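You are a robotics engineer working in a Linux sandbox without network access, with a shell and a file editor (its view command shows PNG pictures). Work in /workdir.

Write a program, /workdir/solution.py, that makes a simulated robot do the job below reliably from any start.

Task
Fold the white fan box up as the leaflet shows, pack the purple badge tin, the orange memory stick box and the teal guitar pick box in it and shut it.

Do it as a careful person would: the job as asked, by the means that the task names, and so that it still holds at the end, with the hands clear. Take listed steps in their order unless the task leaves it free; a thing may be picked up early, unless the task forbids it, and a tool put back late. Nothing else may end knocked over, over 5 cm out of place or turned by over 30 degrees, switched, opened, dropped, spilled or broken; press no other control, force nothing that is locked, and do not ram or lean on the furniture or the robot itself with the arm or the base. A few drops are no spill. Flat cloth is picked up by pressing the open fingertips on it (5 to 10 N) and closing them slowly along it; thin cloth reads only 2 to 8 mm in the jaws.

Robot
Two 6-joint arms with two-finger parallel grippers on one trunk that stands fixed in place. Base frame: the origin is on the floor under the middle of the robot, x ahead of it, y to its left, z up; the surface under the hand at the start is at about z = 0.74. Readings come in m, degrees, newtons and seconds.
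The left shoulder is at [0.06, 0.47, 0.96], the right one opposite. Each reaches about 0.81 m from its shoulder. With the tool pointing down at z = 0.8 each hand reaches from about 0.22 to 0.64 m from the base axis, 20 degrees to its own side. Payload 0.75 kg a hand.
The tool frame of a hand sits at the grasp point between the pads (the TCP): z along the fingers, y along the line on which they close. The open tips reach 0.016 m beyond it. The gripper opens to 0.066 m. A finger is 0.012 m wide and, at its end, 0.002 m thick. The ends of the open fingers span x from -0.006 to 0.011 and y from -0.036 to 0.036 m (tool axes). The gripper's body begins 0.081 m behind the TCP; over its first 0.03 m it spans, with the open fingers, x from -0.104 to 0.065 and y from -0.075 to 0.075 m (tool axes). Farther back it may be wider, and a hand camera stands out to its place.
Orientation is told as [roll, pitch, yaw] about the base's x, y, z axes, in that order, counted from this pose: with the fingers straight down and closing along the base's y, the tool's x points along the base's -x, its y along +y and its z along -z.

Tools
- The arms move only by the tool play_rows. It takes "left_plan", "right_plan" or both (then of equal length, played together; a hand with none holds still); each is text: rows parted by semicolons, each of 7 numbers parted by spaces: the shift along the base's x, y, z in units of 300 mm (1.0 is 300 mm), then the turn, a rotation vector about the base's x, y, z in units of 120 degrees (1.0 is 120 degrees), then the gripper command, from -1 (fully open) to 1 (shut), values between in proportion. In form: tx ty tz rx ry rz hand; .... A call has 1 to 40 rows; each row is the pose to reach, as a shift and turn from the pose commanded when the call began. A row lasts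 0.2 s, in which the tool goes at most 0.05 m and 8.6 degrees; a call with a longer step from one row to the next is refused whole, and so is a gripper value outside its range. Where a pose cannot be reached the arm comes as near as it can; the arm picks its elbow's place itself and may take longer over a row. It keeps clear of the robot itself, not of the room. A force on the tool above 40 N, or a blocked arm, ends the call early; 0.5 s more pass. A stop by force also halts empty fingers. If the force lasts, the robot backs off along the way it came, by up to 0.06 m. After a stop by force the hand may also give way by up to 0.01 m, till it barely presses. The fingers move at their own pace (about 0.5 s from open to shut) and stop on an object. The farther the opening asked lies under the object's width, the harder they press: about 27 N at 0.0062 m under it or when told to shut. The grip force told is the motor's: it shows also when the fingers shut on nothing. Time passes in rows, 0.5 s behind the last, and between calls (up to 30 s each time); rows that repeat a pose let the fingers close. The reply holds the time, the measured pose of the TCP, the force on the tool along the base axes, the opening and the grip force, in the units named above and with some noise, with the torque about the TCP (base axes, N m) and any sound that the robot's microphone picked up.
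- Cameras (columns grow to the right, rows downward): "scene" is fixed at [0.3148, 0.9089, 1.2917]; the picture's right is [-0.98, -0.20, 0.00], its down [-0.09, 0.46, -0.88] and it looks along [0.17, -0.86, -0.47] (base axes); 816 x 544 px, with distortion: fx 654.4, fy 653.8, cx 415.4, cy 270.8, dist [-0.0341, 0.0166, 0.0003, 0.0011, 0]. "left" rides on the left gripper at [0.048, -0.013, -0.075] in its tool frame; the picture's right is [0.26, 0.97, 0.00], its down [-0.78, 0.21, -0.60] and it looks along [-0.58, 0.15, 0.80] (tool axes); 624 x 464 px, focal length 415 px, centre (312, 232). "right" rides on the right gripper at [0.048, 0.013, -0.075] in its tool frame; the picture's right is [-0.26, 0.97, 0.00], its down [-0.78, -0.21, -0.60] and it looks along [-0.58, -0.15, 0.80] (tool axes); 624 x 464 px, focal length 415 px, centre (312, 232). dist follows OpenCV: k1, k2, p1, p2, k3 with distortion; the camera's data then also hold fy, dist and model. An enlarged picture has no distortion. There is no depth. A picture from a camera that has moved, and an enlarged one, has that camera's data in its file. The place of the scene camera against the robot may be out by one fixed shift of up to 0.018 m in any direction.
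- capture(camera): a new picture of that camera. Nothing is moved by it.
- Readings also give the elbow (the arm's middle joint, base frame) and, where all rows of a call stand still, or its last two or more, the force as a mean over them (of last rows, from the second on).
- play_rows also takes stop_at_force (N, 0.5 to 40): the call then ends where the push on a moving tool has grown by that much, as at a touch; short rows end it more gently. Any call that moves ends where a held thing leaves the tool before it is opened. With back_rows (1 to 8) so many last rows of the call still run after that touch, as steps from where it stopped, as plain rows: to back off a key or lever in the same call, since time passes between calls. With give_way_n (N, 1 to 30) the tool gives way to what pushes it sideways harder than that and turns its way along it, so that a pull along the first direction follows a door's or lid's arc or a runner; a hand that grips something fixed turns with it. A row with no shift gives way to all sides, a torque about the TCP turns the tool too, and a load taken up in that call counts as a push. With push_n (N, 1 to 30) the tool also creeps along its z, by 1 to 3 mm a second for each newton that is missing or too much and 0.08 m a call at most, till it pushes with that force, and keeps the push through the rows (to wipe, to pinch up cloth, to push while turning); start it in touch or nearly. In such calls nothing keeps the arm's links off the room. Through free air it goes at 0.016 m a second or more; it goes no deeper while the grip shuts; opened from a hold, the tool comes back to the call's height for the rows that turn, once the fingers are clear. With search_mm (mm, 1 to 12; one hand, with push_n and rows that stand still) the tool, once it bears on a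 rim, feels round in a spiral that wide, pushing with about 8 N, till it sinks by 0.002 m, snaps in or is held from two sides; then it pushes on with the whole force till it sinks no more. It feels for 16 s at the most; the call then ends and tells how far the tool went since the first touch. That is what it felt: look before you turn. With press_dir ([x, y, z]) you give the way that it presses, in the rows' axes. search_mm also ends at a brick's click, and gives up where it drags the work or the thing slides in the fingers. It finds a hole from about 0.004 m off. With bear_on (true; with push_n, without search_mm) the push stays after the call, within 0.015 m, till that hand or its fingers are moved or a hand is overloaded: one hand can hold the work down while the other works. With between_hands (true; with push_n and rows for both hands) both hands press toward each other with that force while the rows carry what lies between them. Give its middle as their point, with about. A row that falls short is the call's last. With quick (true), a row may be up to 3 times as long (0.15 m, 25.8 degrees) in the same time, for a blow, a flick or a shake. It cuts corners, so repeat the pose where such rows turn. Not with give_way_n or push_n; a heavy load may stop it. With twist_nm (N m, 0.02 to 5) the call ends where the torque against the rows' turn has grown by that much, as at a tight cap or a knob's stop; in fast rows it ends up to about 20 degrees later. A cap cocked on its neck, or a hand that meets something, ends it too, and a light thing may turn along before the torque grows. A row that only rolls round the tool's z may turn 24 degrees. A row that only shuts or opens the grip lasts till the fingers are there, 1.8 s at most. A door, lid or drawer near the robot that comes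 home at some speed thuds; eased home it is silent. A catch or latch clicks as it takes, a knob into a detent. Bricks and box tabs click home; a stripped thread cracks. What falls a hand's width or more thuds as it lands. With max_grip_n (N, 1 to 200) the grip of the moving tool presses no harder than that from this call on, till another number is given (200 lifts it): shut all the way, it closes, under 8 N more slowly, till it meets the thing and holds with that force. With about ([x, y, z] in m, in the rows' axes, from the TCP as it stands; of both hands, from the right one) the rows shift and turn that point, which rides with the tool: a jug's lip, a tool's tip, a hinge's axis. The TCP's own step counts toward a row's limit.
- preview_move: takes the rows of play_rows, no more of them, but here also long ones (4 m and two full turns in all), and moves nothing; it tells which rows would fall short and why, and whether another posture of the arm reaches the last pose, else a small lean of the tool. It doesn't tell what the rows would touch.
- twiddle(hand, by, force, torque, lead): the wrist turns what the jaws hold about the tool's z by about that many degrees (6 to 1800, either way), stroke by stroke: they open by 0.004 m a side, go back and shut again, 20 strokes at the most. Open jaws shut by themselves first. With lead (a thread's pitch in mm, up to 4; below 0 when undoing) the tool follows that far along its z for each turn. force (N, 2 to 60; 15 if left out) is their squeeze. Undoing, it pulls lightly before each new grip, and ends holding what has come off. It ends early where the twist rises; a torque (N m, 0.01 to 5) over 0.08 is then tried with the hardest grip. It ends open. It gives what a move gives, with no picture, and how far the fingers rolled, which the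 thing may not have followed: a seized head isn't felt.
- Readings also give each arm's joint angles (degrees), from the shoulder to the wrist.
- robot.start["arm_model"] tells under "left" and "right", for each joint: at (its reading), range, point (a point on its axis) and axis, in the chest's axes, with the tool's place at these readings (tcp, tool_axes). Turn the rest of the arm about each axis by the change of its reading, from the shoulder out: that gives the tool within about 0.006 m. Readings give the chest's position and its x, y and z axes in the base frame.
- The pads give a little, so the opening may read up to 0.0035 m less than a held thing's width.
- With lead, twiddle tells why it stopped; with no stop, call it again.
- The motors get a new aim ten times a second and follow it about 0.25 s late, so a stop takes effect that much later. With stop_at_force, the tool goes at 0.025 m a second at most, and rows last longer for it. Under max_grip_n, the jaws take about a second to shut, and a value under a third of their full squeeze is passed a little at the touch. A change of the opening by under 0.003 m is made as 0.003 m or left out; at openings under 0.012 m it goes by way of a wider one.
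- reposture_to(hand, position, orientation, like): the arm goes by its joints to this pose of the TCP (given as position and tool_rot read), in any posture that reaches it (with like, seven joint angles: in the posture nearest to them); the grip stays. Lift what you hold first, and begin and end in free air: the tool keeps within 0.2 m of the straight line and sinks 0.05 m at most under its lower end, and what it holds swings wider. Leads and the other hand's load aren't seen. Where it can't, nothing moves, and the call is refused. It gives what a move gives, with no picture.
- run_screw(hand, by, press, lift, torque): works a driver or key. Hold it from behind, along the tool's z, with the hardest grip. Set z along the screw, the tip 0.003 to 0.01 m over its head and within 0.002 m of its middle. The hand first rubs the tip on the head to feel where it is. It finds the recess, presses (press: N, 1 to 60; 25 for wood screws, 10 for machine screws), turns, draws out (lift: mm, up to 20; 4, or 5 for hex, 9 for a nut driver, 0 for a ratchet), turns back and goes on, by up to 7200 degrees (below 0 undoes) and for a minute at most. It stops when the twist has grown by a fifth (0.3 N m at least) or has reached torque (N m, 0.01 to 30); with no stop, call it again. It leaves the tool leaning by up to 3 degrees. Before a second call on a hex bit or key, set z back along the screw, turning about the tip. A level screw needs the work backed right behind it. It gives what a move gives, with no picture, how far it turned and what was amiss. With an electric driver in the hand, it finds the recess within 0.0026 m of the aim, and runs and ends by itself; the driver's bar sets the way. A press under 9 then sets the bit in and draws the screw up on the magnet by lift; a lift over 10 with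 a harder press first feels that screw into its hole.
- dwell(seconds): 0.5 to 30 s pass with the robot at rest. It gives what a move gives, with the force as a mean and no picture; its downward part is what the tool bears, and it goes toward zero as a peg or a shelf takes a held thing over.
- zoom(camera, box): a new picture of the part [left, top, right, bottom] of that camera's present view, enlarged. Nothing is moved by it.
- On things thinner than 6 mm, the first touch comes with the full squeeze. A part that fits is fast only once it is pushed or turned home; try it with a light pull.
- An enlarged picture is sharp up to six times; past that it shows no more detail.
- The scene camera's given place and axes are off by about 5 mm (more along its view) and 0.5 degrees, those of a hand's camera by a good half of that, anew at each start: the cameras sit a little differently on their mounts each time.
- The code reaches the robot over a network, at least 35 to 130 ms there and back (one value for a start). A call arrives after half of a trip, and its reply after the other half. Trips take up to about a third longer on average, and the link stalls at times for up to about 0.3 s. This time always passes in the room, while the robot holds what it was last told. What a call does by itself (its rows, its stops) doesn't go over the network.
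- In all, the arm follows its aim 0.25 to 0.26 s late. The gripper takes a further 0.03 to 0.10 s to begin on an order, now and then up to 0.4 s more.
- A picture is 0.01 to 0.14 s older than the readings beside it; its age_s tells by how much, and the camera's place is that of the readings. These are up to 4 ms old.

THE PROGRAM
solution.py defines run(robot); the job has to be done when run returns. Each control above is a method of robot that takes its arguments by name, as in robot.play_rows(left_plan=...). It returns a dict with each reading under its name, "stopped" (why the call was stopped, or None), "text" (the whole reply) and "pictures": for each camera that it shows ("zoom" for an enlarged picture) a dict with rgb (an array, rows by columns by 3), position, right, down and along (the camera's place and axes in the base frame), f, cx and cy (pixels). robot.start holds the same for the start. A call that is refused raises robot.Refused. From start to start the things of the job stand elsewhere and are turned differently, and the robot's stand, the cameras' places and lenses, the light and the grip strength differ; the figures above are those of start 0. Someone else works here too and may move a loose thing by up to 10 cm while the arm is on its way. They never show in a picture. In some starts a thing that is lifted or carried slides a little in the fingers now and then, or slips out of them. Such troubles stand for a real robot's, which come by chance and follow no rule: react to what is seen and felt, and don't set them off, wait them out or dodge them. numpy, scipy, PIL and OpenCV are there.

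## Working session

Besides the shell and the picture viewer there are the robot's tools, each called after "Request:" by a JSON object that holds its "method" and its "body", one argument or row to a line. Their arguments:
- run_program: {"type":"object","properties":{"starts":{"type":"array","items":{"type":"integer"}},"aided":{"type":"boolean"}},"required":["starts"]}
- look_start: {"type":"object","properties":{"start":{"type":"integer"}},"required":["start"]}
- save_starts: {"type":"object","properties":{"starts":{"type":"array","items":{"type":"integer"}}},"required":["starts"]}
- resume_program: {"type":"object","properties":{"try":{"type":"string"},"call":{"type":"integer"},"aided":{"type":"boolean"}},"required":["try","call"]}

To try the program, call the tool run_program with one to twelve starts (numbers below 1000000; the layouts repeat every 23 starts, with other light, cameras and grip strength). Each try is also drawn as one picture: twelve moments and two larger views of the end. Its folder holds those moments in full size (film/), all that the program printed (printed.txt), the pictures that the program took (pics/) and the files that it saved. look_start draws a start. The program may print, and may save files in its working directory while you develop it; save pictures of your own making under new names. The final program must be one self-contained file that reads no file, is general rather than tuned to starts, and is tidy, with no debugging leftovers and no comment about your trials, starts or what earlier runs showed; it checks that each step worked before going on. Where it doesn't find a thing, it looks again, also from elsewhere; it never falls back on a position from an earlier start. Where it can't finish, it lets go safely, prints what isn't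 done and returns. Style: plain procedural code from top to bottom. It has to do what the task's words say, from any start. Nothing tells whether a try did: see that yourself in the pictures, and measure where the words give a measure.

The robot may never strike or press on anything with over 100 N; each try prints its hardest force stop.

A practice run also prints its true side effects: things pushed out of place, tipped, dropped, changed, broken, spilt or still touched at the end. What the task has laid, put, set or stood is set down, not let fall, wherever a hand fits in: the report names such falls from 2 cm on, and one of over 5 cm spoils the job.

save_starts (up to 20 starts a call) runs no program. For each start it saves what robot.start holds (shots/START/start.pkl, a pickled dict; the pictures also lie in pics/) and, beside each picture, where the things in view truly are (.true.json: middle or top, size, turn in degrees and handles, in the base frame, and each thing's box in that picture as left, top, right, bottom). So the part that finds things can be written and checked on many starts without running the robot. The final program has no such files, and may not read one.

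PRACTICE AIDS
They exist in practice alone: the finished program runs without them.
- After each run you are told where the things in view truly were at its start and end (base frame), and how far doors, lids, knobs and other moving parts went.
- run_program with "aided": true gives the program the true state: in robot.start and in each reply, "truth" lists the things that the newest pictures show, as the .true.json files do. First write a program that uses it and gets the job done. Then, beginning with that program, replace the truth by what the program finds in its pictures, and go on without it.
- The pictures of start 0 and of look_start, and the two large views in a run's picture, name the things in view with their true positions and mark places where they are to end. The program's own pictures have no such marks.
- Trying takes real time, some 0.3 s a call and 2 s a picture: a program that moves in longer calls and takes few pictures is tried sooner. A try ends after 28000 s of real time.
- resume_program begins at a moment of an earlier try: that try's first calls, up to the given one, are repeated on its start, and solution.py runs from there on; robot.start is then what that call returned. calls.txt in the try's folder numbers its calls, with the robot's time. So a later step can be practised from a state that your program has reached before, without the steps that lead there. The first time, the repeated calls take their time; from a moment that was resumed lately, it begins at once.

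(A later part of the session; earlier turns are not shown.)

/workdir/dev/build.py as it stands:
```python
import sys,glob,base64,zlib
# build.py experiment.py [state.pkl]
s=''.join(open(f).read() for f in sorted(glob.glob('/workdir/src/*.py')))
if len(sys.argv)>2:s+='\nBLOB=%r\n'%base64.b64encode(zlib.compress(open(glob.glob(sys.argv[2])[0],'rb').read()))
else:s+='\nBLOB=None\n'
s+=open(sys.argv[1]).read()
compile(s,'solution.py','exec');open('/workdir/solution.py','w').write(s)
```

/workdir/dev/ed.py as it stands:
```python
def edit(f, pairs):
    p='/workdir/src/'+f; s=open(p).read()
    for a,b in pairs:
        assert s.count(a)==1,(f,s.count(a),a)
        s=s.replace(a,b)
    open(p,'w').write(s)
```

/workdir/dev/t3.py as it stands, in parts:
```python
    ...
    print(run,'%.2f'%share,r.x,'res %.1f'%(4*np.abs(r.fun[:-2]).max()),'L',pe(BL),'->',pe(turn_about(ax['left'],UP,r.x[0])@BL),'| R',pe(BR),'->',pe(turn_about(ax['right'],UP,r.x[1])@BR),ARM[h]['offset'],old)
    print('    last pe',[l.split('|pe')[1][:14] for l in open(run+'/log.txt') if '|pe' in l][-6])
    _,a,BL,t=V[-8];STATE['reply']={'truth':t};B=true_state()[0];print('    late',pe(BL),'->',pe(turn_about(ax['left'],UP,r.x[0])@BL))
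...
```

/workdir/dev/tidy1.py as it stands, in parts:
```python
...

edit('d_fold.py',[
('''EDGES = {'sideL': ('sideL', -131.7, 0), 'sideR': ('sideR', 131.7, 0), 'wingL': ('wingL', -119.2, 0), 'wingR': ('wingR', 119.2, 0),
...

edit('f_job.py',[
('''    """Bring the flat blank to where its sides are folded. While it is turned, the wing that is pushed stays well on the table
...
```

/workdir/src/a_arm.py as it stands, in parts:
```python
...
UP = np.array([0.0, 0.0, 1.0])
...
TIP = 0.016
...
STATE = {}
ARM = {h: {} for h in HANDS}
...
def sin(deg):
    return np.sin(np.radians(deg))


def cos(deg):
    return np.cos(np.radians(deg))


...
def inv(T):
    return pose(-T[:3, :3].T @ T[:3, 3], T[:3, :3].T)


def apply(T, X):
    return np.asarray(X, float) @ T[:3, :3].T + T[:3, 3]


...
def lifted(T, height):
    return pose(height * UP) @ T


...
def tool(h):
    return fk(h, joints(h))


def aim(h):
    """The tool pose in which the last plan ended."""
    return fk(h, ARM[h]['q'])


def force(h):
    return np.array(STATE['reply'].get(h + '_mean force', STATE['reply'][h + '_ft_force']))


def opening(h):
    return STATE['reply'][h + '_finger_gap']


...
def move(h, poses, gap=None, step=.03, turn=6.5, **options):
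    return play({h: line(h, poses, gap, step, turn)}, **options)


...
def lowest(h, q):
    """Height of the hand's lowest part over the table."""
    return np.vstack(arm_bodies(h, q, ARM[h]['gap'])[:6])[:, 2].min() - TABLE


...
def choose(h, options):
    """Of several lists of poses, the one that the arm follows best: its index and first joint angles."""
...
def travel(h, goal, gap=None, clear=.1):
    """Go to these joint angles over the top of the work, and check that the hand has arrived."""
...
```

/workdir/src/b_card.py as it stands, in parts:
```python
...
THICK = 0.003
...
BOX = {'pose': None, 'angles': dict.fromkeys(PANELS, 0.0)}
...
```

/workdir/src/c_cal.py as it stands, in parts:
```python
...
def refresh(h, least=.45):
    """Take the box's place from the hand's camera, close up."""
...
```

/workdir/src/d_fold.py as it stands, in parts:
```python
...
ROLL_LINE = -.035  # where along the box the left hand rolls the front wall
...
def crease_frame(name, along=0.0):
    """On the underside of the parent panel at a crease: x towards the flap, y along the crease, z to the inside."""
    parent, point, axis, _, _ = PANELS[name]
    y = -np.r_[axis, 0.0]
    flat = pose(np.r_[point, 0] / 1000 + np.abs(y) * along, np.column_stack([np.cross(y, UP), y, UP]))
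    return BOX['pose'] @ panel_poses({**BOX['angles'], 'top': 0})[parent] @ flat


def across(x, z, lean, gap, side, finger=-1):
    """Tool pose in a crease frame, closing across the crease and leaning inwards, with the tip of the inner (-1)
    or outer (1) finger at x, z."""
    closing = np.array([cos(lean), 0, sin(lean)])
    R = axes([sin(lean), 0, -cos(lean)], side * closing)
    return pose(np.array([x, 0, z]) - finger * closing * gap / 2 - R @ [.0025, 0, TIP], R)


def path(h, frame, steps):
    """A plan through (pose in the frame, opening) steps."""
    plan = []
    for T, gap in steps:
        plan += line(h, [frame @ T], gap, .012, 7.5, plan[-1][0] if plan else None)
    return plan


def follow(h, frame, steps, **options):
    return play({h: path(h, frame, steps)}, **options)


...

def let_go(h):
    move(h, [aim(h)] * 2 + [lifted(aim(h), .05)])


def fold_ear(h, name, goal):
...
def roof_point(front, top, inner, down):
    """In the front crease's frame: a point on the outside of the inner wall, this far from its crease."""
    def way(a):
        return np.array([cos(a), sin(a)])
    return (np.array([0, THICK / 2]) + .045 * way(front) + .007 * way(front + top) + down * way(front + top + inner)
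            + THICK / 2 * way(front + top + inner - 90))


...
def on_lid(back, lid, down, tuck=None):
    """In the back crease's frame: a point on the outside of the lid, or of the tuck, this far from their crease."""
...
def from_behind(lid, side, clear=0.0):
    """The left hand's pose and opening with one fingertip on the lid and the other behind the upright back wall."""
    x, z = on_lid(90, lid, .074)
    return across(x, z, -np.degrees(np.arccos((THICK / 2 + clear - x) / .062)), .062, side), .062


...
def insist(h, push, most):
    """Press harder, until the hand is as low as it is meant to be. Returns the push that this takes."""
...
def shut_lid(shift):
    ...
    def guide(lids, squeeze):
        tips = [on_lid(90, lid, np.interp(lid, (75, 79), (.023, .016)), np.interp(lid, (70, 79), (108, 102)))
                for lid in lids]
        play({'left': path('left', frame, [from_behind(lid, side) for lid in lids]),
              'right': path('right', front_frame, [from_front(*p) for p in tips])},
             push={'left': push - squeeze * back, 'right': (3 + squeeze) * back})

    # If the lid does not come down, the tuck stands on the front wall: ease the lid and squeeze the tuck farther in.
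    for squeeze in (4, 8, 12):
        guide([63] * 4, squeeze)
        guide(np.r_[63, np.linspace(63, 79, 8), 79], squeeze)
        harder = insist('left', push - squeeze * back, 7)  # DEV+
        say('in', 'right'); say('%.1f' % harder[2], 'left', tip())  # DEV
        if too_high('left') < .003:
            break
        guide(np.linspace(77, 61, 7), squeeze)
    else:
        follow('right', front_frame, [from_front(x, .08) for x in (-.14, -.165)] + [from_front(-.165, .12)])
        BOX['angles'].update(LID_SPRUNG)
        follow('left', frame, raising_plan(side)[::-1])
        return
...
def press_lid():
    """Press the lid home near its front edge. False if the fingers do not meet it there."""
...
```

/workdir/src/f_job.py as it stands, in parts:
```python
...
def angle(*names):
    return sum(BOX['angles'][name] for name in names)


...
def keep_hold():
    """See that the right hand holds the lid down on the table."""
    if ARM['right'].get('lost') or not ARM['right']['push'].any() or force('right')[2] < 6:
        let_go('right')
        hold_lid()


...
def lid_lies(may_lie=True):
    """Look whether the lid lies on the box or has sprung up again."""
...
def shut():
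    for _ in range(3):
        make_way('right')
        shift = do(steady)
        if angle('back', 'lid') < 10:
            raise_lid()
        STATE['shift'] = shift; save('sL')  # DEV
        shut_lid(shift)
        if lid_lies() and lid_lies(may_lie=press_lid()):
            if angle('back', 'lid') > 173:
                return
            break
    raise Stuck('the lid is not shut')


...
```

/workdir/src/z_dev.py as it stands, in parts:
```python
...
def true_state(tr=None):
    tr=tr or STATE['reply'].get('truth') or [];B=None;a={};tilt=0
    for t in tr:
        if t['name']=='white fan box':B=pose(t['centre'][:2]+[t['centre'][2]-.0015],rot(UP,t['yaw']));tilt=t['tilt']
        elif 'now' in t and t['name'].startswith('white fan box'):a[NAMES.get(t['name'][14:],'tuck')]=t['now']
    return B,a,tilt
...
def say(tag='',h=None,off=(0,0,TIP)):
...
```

```bash
cd /workdir && python3 - <<'E'
import sys; sys.path.insert(0,'dev')
from ed import edit
edit('d_fold.py',[
("""def let_go(h):
    move(h, [aim(h)] * 2 + [lifted(aim(h), .05)])
""","""def let_go(h):
    if lowest(h, ARM[h]['q']) < .06:
        move(h, [aim(h)] * 2 + [lifted(aim(h), .05)])
"""),
("""    x, z = on_lid(90, lid, .074)
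    return across(""","""    x, z = on_lid(90, lid, np.interp(lid, (63, 87), (.074, .071)))
    return across("""),
("""             push={'left': push - squeeze * back, 'right': (3 + squeeze) * back})
""","""             push={'left': push - squeeze * (back + UP / 2), 'right': (3 + squeeze) * back})
"""),
("for squeeze in (4, 8, 12):","for squeeze in (3, 6, 9):"),
("""        guide(np.r_[63, np.linspace(63, 79, 8), 79], squeeze)
        harder = insist('left', push - squeeze * back, 7)  # DEV+
""","""        guide(np.r_[63, np.linspace(63, 79, 8)], squeeze)
        say('sq', 'left', tip())  # DEV
        guide([79] * 3, 0)
        harder = insist('left', push, 7)  # DEV+
"""),
])
edit('f_job.py',[("""        if lid_lies() and lid_lies(may_lie=press_lid()):
            if angle('back', 'lid') > 173:
                return
            break
""","""        if lid_lies() and lid_lies(may_lie=press_lid()):
            return
""")])
E
cat > dev/m2.py <<'E'
def tr(tag):
    B,a,_=true_state();F=crease_frame('front',ROLL_LINE);h='left'
    p=apply(inv(F)@tool(h),[0,-opening(h)/2,TIP])[::2];f=F[:3,:3].T@force(h)
    e=p-apply(inv(F)@aim(h),[0,-opening(h)/2,TIP])[::2]
    A=[a.get(k,np.nan) for k in('front','top','inner')];d=sum(A)
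    sh=apply(inv(BOX['pose']),B[:3,3])[1]-STATE.setdefault('sh0',apply(inv(BOX['pose']),B[:3,3])[1])
    r=p-roof_point(*A,0)+[sh,0]
    print(tag,'%.0f %.0f %.0f'%tuple(A),'ear %.0f %.0f'%(a.get('front_earL',0),a.get('front_earR',0)),'sh %.0f tip'%(sh*1000),(p*1000).round(),'e',(e*1000).round(),'lever %.0f off %.0f'%(1000*r@[cos(d),sin(d)],1000*r@[sin(d),-cos(d)]),'F',f[::2].round(),'gap %.0f/%.0f'%(opening(h)*1000,STATE['reply']['left_grip_force']))
def roll_plan(L=.015):
    rest = np.array([BOX['angles'][k] for k in ('front', 'top', 'inner')])
    upright = np.array([87, rest[1] + 12, rest[2] + 9])
    tips = [roof_point(*(rest + (upright - rest) * [t, t ** .3, t ** .3]), L) for t in np.linspace(0, 1, 8)]
    raising = [(x, z, -40, .028) for x, z in [tips[0] + [.01, .01]] + tips]
    pts=[(*roof_point(87,t,i,L),lean) for t,i,lean in((50,58,-39),(58,64,-37),(64,72,-33))]+[(-.018, .036, -24),(-.0185, .03, -14), (-.02, .024, -4), (-.021, .018, 5)]
    rolling = [(x, z, lean, (THICK / 2 + .001 - x) / cos(lean)) for x, z, lean in pts]
    return raising, rolling
def main(robot):
    STATE['tail']=34
    keep_hold()
    h, raising, rolling = 'left', *roll_plan()
    x, z, lean, gap = raising[0]
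    frame = crease_frame('front', ROLL_LINE)
    stages = [(x + .015, z + .04, lean, gap)] + (raising + rolling)[::2]
    _, q = choose(h, [[frame @ across(*s, 1) for s in stages]])
    travel(h, q, gap)
    refresh(h)
    frame = crease_frame('front', ROLL_LINE)
    raising, rolling = ([(across(*s, 1), s[3]) for s in steps] for steps in roll_plan())
    follow(h, frame, raising[:1], max_grip_n=200)
    print();tr('0')
    for steps, inwards, down in ((raising[1:3], 2, 2),(raising[3:6], 2, 2),(raising[6:], 2, 2), *[([r],1,6) for r in rolling[:3]],*[([r],1,2) for r in rolling[3:]]):
        done = follow(h, frame, steps, push=-inwards * frame[:3, 0] - down * UP)
        tr('r')
        if not done:return
    closing = np.r_[np.linspace(.022, .006, 8), 0, 0]
    follow(h, frame, [(across(.002, .02, 2, max(gap, .01), 1, 1), gap) for gap in closing])
    tr('shut')
E
python3 dev/build.py dev/m2.py runs/109_start51/t4.pkl
```

```text
(no output)
```

Request:
{"method": "resume_program", "body": {
  "try": "109_start51",
  "call": 299,
  "aided": true
}}

```text
start 51: the program ran to its end; ended at 507 s after 11 calls; force stops 3, the hardest at 48 N; side effects: fan box inner is still touched; fan box flap is still touched; picture: runs/112_start51/film.png
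truly, at the start (base frame, m): white fan box middle [0.364, 0.195, 0.741], turned -108.0 degrees; purple badge tin middle [0.443, -0.205, 0.758], turned 75.0 degrees; white fan box inside top [0.366, 0.194, 0.743], turned -108.0 degrees; orange memory stick box middle [0.382, -0.152, 0.757], turned 56.0 degrees; teal guitar pick box middle [0.306, -0.13, 0.757], turned 72.0 degrees; brown goods board middle [0.378, -0.161, 0.744], turned 63.0 degrees; white fan box right side middle [0.331, 0.091, 0.741], turned to 0.0 degrees (shut 90.0, open 0.0); white fan box right front ear middle [0.241, 0.12, 0.741], turned to -0.0 degrees (shut 90.0, open 0.0); white fan box front wall middle [0.277, 0.223, 0.741], turned to -0.0 degrees (shut 90.0, open 0.0); white fan box wall top middle [0.252, 0.231, 0.741], turned to -0.0 degrees (shut 90.0, open 0.0); white fan box right back ear middle [0.418, 0.063, 0.741], turned to 0.0 degrees (shut 90.0, open 0.0); white fan box back wall middle [0.452, 0.167, 0.741], turned to -0.0 degrees (shut 90.0, open 0.0); white fan box inner wall middle [0.228, 0.238, 0.741], turned to 0.0 degrees (shut 90.0, open 0.0); white fan box right lid wing middle [0.507, 0.045, 0.741], turned to 0.0 degrees (shut 90.0, open 0.0); white fan box left side middle [0.398, 0.299, 0.741], turned to 0.0 degrees (shut 90.0, open 0.0); yellow kids t-shirt middle [0.633, -0.286, 0.772], its own corners (two of the hem, then the upper outer ends) [[0.554, -0.29, 0.741], [0.626, -0.282, 0.741], [0.682, -0.384, 0.741], [0.578, -0.209, 0.741]], the middle of its top edge [0.717, -0.308, 0.745], 20% lying open
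truly, at the end (base frame, m): white fan box middle [0.406, 0.394, 0.741], turned 170.0 degrees; purple badge tin middle [0.443, -0.205, 0.758], turned 75.0 degrees; orange memory stick box middle [0.382, -0.152, 0.757], turned 56.0 degrees; teal guitar pick box middle [0.306, -0.13, 0.757], turned 72.0 degrees; white fan box lid flap middle [0.363, 0.137, 0.741], turned to -0.0 degrees (shut 90.0, open 0.0); white fan box wall top middle [0.417, 0.459, 0.789], turned to 38.8 degrees (shut 90.0, open 0.0); white fan box inner wall middle [0.413, 0.435, 0.792], turned to 50.1 degrees (shut 90.0, open 0.0); white fan box left front ear middle [0.48, 0.434, 0.768], turned to 118.6 degrees (shut 90.0, open 0.0); white fan box front wall middle [0.418, 0.462, 0.764], turned to 90.9 degrees (shut 90.0, open 0.0); white fan box lid middle [0.377, 0.218, 0.742], turned to -0.0 degrees (shut 90.0, open 0.0); white fan box left side middle [0.496, 0.379, 0.764], turned to 79.1 degrees (shut 90.0, open 0.0); white fan box right front ear middle [0.357, 0.467, 0.767], turned to 93.9 degrees (shut 90.0, open 0.0); white fan box right lid wing middle [0.279, 0.232, 0.742], turned to 0.0 degrees (shut 90.0, open 0.0); white fan box left lid wing middle [0.474, 0.199, 0.742], turned to 0.0 degrees (shut 90.0, open 0.0); white fan box left back ear middle [0.46, 0.315, 0.768], turned to 82.7 degrees (shut 90.0, open 0.0); white fan box right side middle [0.318, 0.409, 0.764], turned to 83.1 degrees (shut 90.0, open 0.0)
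truly, parts that move: white fan box right side turns from 90 (shut) to 0 (open) degrees: 0 at the start, 0 to 148.1 on the way, 83.1 at the end; white fan box right front ear turns from 90 (shut) to 0 (open) degrees: -0 at the start, -26.7 to 157.4 on the way, 93.9 at the end; white fan box front wall turns from 90 (shut) to 0 (open) degrees: -0 at the start, -0.1 to 93.8 on the way, 90.9 at the end; white fan box wall top turns from 90 (shut) to 0 (open) degrees: -0 at the start, -0 to 56.1 on the way, 38.8 at the end; white fan box right back ear turns from 90 (shut) to 0 (open) degrees: 0 at the start, -27 to 155.3 on the way, 82.7 at the end; white fan box back wall turns from 90 (shut) to 0 (open) degrees: -0 at the start, -1.3 to 0.1 on the way, 0 at the end; white fan box inner wall turns from 90 (shut) to 0 (open) degrees: 0 at the start, 0 to 82.8 on the way, 50.1 at the end; white fan box right lid wing turns from 90 (shut) to 0 (open) degrees: 0 at the start, 0 to 0 on the way, 0 at the end
r0.76/2 
0 42 26 42 ear 82 84 sh 0 tip [42. 60.] e [-1. -3.] lever 18 off 11 F [2. 2.] gap 27/0
r 50 33 54 ear 82 84 sh 0 tip [23. 51.] e [-0. -3.] lever 10 off 0 F [ 6. -1.] gap 27/0
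r 71 35 53 ear 93 86 sh 0 tip [ 4. 56.] e [ 1. -1.] lever 10 off 0 F [ 7. -1.] gap 27/0
r 91 35 51 ear 122 96 sh 0 tip [-15.  54.] e [1. 0.] lever 10 off 0 F [6. 3.] gap 27/1
r 94 43 47 ear 129 124 sh 0 tip [-18.  52.] e [0. 3.] lever 10 off -0 F [ 2. 23.] gap 27/7
r 94 43 47 ear 129 124 sh 0 tip [-18.  52.] e [0. 7.] lever 10 off 0 F [ 2. 19.] gap 27/6
r 94 43 47 ear 129 124 sh 0 tip [-18.  52.] e [-1. 11.] lever 10 off -0 F [ 1. 26.] gap 24/7
r 94 45 45 ear 130 125 sh -0 tip [-18.  52.] e [ 1. 15.] lever 10 off 0 F [ 2. 30.] gap 24/6
ENDED stopped in row 2 (left hand): the force on the tool passed its limit a
r 91 39 50 ear 119 94 sh -0 tip [-15.  54.] e [0. 0.] lever 11 off 1 F [-0.  5.] gap 22/0
```

```bash
cd /workdir && grep -l "sL=.*box\|box.*sL=" runs/0[6-9]*/log.txt | tr '\n' ' ' | sed 's/runs\///g; s/\/log.txt//g'; echo; for f in $(grep -l "== raise_sides t[0-9]* box" runs/0[7-9]*/log.txt | tail -14); do echo $(echo $f | cut -d/ -f2) $(grep "^== raise_sides\|^== fold_ears\|^== crease_front" $f | grep -o "== [a-z]*\|s[LR]=[0-9]*\|fe[LR]=[0-9]*" | tr '\n' ' ') rolls $(grep -c "^r.*roll rm" $f); done; grep -h "sL [0-9]*>\|sR [0-9]*>\|sv.* s[LR]=" runs/109_start51/log.txt | cut -c1-130
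```

```text
090_start10 090_start2 090_start3 090_start5 090_start6 090_start7 090_start8 090_start9 091_start10 091_start12 091_start13 091_start2 091_start3 091_start5 091_start6 092_start11 092_start12 092_start13 092_start15 092_start16 092_start17 092_start18 095_start14 095_start15 095_start18 096_start14 
091_start2 == raise sL=84 sR=86 feL= feR= == fold feR=84 == crease sR=84 rolls 1
091_start3 == raise sL=84 sR=86 feL= feR= == fold feR=83 == crease sR=83 rolls 2
091_start5 == raise sL=85 sR=85 feL= feR= == fold feR=84 == crease sR=84 rolls 2
091_start6 == raise sL=84 sR=85 feL= feR= == fold feR=84 == crease sR=84 rolls 1
092_start11 == raise sL=88 sR=85 feL= feR= == fold feR=84 == crease sR=83 rolls 1
092_start12 == raise sL=85 sR=84 feL= feR= == fold feR=83 == crease rolls 1
092_start13 == raise sL=84 sR=84 feL= feR= == fold feR=84 == crease sR=83 rolls 1
092_start15 == raise sL=84 sR=86 feL= feR= == fold feR=84 == crease sR=84 rolls 1
092_start16 == raise sL=85 sR=85 feL= feR= == fold feR=85 == crease rolls 1
092_start17 == raise sL=84 sR=84 feL= feR= == fold feR=84 == crease sR=83 rolls 1
092_start18 == raise sL=84 sR=84 feL= feR= == fold feR=84 == crease sR=83 rolls 1
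095_start14 == raise sL=85 sR=84 feL= feR= == fold sR=83 feR=84 == crease rolls 4
095_start15 == raise sL=83 sR=85 feL= feR= == fold feR=84 == crease sR=84 rolls 2
095_start18 == raise sL=83 sR=84 feL= feR= == fold feR=83 == crease rolls 2
r1.00/1 r1.00/1 sL 0>55 rm25 an14 (58/10) t91 | tip [-74 1 4] err [-1 -2 1] F [-3 -11 31] gap 52/8N
  mt 0.87/1 sv 0.87 [122.] sL=22
sL 22>78 rm25 an18 (58/10) t111 | tip [-70 4 5] err [0 2 0] F [-4 -7 22] gap 43/0N
  mt 0.90/16 0.90/17 0.90/18 sv 0.81 [80.] sL=37
r0.74/2 r0.62/1 sL 37>125 rm25 an24 (50/1) t131 | tip [-64 -0 4] err [0 -3 0] F [-2 -12 28] gap 16/8N
  mt 0.89/4 sv 0.72 [64.] sL=85
r0.93/1 r0.91/0 sR 0>51 rm25 an13 (57/9) t149 | tip [76 0 4] err [1 -2 0] F [4 -10 30] gap 51/8N
  mt 0.80/1 sv 0.83 [154.] sR=22
r0.94/1 r0.92/0 sR 22>125 rm25 an20 (60/9) t166 | tip [67 2 4] err [1 -0 1] F [4 -9 28] gap 16/0N
  mt 0.76/2 sv 0.71 [82.] sR=66
r0.94/1 r1.00/0 sR 66>165 rm25 an42 (50/0) t185 | tip [56 1 10] err [12 -1 7] F [8 -11 34] gap 12/13N
  mt 0.83/7 0.82/7 0.83/7 sv 0.70 [64.] sR=79
r0.79/1 r0.91/1 sR 79>165 rm25 an42 (48/0) t206 | tip [55 3 10] err [10 0 7] F [8 -12 33] gap 12/13N
  mt 0.76/4 sv 0.66 [48.] sR=84
```

```bash
cd /workdir; ls; ls dev src; wc -l src/*.py; ls runs | tail -20
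```

```text
dev
pics
runs
shots
solution.py
src
start0
dev:
all0.png
b_card_083.py
ba.py
ba2.py
base.py
bs.py
build.py
card.py
cmdfit.py
dry.py
e1.py
e10.py
e11.py
e12.py
e13.py
e14.py
e15.py
e16.py
e17.py
e18.py
e19.py
e2.py
e20.py
e21.py
e3.py
e4.py
e5.py
e6.py
e7.py
e8.py
e9.py
ed.py
eq.py
final.py
fits.pkl
fix1.py
fix2.py
fix3.py
fix4.py
fix5.py
fr.py
fr2.py
leaf.png
ledge.py
lib.py
lint.py
m1.py
m2.py
m3.py
m4.py
mont.py
o.txt
old_fold.py
old_fold2.py
ov.py
rect.png
rect.py
src_063
src_076
src_086
src_090
src_091
src_096
src_098
src_099
src_104
sum.py
t.py
t1.py
t10.py
t2.py
t3.py
t4.py
t5.py
t6.py
t7.py
t8.py
t9.py
tidy1.py
top.py
v.png
v1.png

src:
a_arm.py
b_card.py
c_cal.py
d_fold.py
e_goods.py
f_job.py
z_dev.py
   426 src/a_arm.py
   409 src/b_card.py
   236 src/c_cal.py
   539 src/d_fold.py
   232 src/e_goods.py
   288 src/f_job.py
    86 src/z_dev.py
  2216 total
104_start31
105_start31
106_start31
107_start31
108_start31
109_start42
109_start43
109_start44
109_start45
109_start46
109_start47
109_start48
109_start49
109_start50
109_start51
109_start52
109_start53
110_start47
111_start47
112_start51
```

```bash
cd /workdir; cat src/f_job.py; cat dev/m1.py; cat dev/build.py; cat dev/final.py
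```

```text
# ---------------------------------------------------------------- the job

# Working places of the box, chosen for the arms' reach
FOR_SIDES, FOR_WINGS = (.41, .343, -110), (.35, .365, -110)
FOR_FRONT, FOR_LID = (.40, .39, 170, (-.14, -.24)), (.385, .185, -18, (.05, .4))
TO_TABS = (.40, .38, -150), (.40, .37, -110), (.395, .225, -90)


def angle(*names):
    return sum(BOX['angles'][name] for name in names)


def do(step, *args, **options):
    """Do a step; if the box turns out to lie elsewhere, find it and begin the step again."""
    for _ in range(4):
        try:
            result = step(*args, **options)
            BOX['confirmed'] = False
            return result
        except Moved:
            print('MOVED')  # DEV
            before = BOX['pose']
            survey(*BOX.get('last survey', ()))
            BOX['confirmed'] = apart(before, BOX['pose'])[0] < .008
    raise Stuck('the box keeps moving')


def lay_out():
    """Bring the flat blank to where its sides are folded. While it is turned, the wing that is pushed stays well on the
    table and off the ledge."""
    def to_turn():
        return (FOR_SIDES[2] - heading(BOX['pose'][:, 0]) + 180) % 360 - 180
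    height = .0025
    for _ in range(24):
        before = to_turn()
        turn = np.clip(before, -45, 45) * (abs(before) > 4)
        spot = place(*FOR_SIDES)[:3, 3] + BOX['pose'][:3, 3] - nudged(turn)[:3, 3]
        wing = BOX['pose'][:3, :2] @ [np.sign(turn) * .135, .18]
        spot -= STATE['ledge'][0] * max(.14 - off_ledge(spot + wing), 0)
        spot[0] = max(spot[0], .33 - wing[0])
        if np.linalg.norm(spot - BOX['pose'][:3, 3]) > (.025 if turn else .012):
            drag('left', spot)
            survey()
        elif turn:
            free = do(nudge, 'left', turn, height)
            survey()
            height += .0009 if not free else -.0007 if (before - to_turn()) / turn < .4 else 0
        else:
            return
        say('brought %.1f' % (height * 1000))  # DEV
    raise Stuck('the flat box does not move')


def bring(spot, within=.014):
    """Carry the box to where the next folds are made."""
    goal = station(*spot)
    for _ in range(6):
        distance, turn = apart(BOX['pose'], goal)
        if distance < within and turn < 350 * within:
            return
        if ARM['right']['push'].any() or lowest('right', ARM['right']['q']) < .05:
            let_go('right')
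            park('right')
        do(carry, 'left', between(BOX['pose'], goal, min(1, 100 / max(turn, 1))))
        survey()
        say('brought')  # DEV
    raise Stuck('the box does not move')


def keep_hold():
    """See that the right hand holds the lid down on the table."""
    if ARM['right'].get('lost') or not ARM['right']['push'].any() or force('right')[2] < 6:
        let_go('right')
        hold_lid()


def stand_up(name, enough, least, along=0.0):
    """Pinch a side wall or a wing again and again, until it stays upright."""
    u = EDGES[name][1] / 2000
    for _ in range(9):
        before = angle(name)
        if before > enough:
            break
        do(pinch, 'left', name, 165 if along == 0 else 170, along, 42 if before > 50 and along == 0 else 38)
        survey([(name, before - 5, min(before + 55, 105))], u, along)
    if angle(name) < least:
        raise Stuck('a side wall or a wing does not stay up')


def raise_sides():
    lay_out()
    for name in ('sideL', 'sideR'):
        stand_up(name, 83, 77)


def fold_ears():
    bring(FOR_FRONT)
    survey([(name, -25, 15) for name in PANELS if 'ear' in name])
    do(calibrate_right)
    for name in ('back_earL', 'back_earR', 'front_earL', 'front_earR'):
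        for _ in range(3):
            if angle(name) > 74:
                break
            keep_hold()
            do(fold_ear, 'left', name, 165)
            survey([(name, angle(name) - 5, 100)], *np.sign(PANELS[name][3][0]) * .04)
        if angle(name) < 68:
            raise Stuck('an ear does not stay in')


def crease_front():
    """Bend the three creases of the front wall beforehand, so that it rolls over where it should."""
    for _ in range(5):
        if angle('top', 'inner') > 42:
            break
        keep_hold()
        do(pinch, 'left', 'inner', 88)
        survey([('inner', angle('inner') - 5, 70)], v=-.1)
        BOX['angles'].update(top=.22 * angle('top', 'inner'), inner=.78 * angle('top', 'inner'))
    keep_hold()
    do(bend_strip, 'left')
    BOX['angles']['inner'] = 45
    survey([('top', 10, 50)], v=-.1)
    for _ in range(5):
        if angle('front') > 33:
            break
        keep_hold()
        do(pinch, 'left', 'front', 76)
        survey([('front', angle('front') - 5, 60)], v=-.08)


def fold_front():
    """Roll the front wall over the ears and press its tabs home. It springs open again if they have not caught."""
    sprung = [dict(front=f, top=t, inner=i) for f in range(36, 63, 3)
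              for t, i in ((27, 44), (30, 52), (33, 61), (37, 70))]
    for _ in range(6):
        bring(FOR_FRONT, .025)
        keep_hold()
        seated = STATE['clicked'] = False
        if do(roll_front):
            let_go('right')
            park('right')
            haul([place(*spot) for spot in TO_TABS])
            seated = seat_tabs()
            park('right')
            haul([place(*FOR_WINGS)])
        unclamp()
        if not seated:
            BOX['angles'].update(dict.fromkeys(HELD_BY_FRONT, 85), **WALL_SPRUNG)
            likeliest(survey([('front', 50, 50)]), [WALL_ROLLED] + sprung)
        if seated or angle('front') > 80:
            BOX['angles'].update(dict.fromkeys(HELD_BY_FRONT, 89), **WALL_ROLLED)
            survey()
            return
    raise Stuck('the front wall does not stay rolled')


def pack(name):
    """The left hand sets a good in the box. If it cannot take it from straight above, it is first brought nearer."""
    T = None
    for _ in range(10):
        T = find_good(name, T)
        if is_packed(name, T):
            return
        bring(FOR_WINGS)
        plan = plan_packing(name, T)
        h, G, goal = ('left', *plan) if plan else plan_relay(name, T, free_spot())
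        if not take(h, name, T, G):
            continue
        go_over(h, BOX['pose'] @ goal if plan else goal)
        try:
            if plan:
                refresh(h, .3)
                goal = BOX['pose'] @ goal
            set_down(h, goal)
            T = goal @ inv(G)
        except Moved:
            put_back(h)
            survey()
    raise Stuck('the %s does not get into the box' % name)


def fold_wings():
    make_way('left')
    bring(FOR_WINGS)
    for name in ('wingL', 'wingR'):
        stand_up(name, 87, 80, .18)


def fold_tuck():
    bring(FOR_LID)
    for _ in range(7):
        before = angle('tuck')
        if before > 56:
            break
        do(pinch, 'left', 'tuck', 85 if before < 38 else 104, most=30 if before < 38 else 34)
        survey([('tuck', before - 5, 80)], v=.2)
    if angle('tuck') < 45:
        raise Stuck('the tuck does not stay bent')


def raise_lid():
    for _ in range(3):
        do(lift_lid)
        views = survey([('back', angle('back'), angle('back'))], v=.1)
        likeliest(views, [dict(back=b, lid=l) for b in range(0, 40, 3) for l in range(2, 33, 3)])
        if angle('back') > 17:
            return
    raise Stuck('the lid does not stay raised')


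def lid_lies(may_lie=True):
    """Look whether the lid lies on the box or has sprung up again."""
    park('right')
    lying = [dict(back=b, lid=a, tuck=180 - a) for b in (89, 85) for a in range(90, 74, -3)]
    sprung = [dict(back=b, lid=a, tuck=t) for b in range(20, 60, 3) for a in range(32, 51, 3) for t in (15, 40, 65)]
    likeliest(sight([0, 0, .02], ['back'], shapes=[LID_SHUT] * may_lie + [LID_SPRUNG]), lying * may_lie + sprung)
    BOX['last survey'] = [('back', angle('back'), angle('back'))], 0, 0
    return angle('back', 'lid') > 150


def shut():
    for _ in range(3):
        make_way('right')
        shift = do(steady)
        if angle('back', 'lid') < 10:
            raise_lid()
        STATE['shift'] = shift; save('sL')  # DEV
        shut_lid(shift)
        if lid_lies() and lid_lies(may_lie=press_lid()):
            return
    raise Stuck('the lid is not shut')


def get_ready():
    find_ledge()
    for h in HANDS:
        resync(h)
        park(h)
    for _ in range(3):
        find_blank()
        with suppress(Moved):
            calibrate('left', (-.08, .12))
            park('left')
            calibrate_scene()
            return
    raise Stuck('the box is not seen clearly')


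def pack_goods():
    for name in GOODS:
        pack(name)


def stand_clear():
    """Set down and let go of whatever is held, and take both hands out of the way."""
    for h in HANDS:
        with suppress(Stuck, STATE['robot'].Refused):
            if ARM[h]['load']:
                put_back(h)
        with suppress(Stuck, STATE['robot'].Refused):
            move(h, [aim(h)] * 3, min(opening(h) + .012, OPEN))
            move(h, [lifted(aim(h), .05)])
    for h in HANDS:
        with suppress(Stuck, STATE['robot'].Refused):
            park(h)


STEPS = [get_ready, raise_sides, fold_ears, crease_front, fold_front, pack_goods, fold_wings, fold_tuck, shut]


def job(robot, first=0):
    for i, step in enumerate(STEPS):
        if i < first:  # DEV
            continue  # DEV
        try:
            step()
            say('== ' + step.__name__); save('t%d' % (i + 1))  # DEV
        except Exception as why:
            left_over = ', '.join(s.__name__.replace('_', ' ') for s in STEPS[i:])
            print('Stopped: %s. Not done: %s.' % (str(why) or 'the box is not where it was seen', left_over))
            import traceback, sys; traceback.print_exc(file=sys.stdout); save('tX')  # DEV
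            break
    else:
        print('The box is folded, packed and shut.')
    stand_clear()


def main(robot):
    job(robot)
import sys,glob,base64,zlib
# build.py experiment.py [state.pkl]
s=''.join(open(f).read() for f in sorted(glob.glob('/workdir/src/*.py')))
if len(sys.argv)>2:s+='\nBLOB=%r\n'%base64.b64encode(zlib.compress(open(glob.glob(sys.argv[2])[0],'rb').read()))
else:s+='\nBLOB=None\n'
s+=open(sys.argv[1]).read()
compile(s,'solution.py','exec');open('/workdir/solution.py','w').write(s)
import glob,re,sys
s=''.join(open(f).read() for f in sorted(glob.glob('/workdir/src/[a-y]*.py')))
out=[]
for l in s.split('\n'):
    if l.endswith('# DEV'):continue
    if l.endswith('  # DEV+'):l=re.sub(r'^(\s*)[\w, ]+ = ',r'\1',l[:-8])
    out.append(l)
s='\n'.join(out).replace('def job(robot, first=0):\n','def run(robot):\n    set_up(robot)\n').rstrip('\n')+'\n'
s=re.sub(r'\n{4,}','\n\n\n',s)
compile(s,'solution.py','exec');open(sys.argv[1] if len(sys.argv)>1 else '/workdir/solution.py','w').write(s)
```

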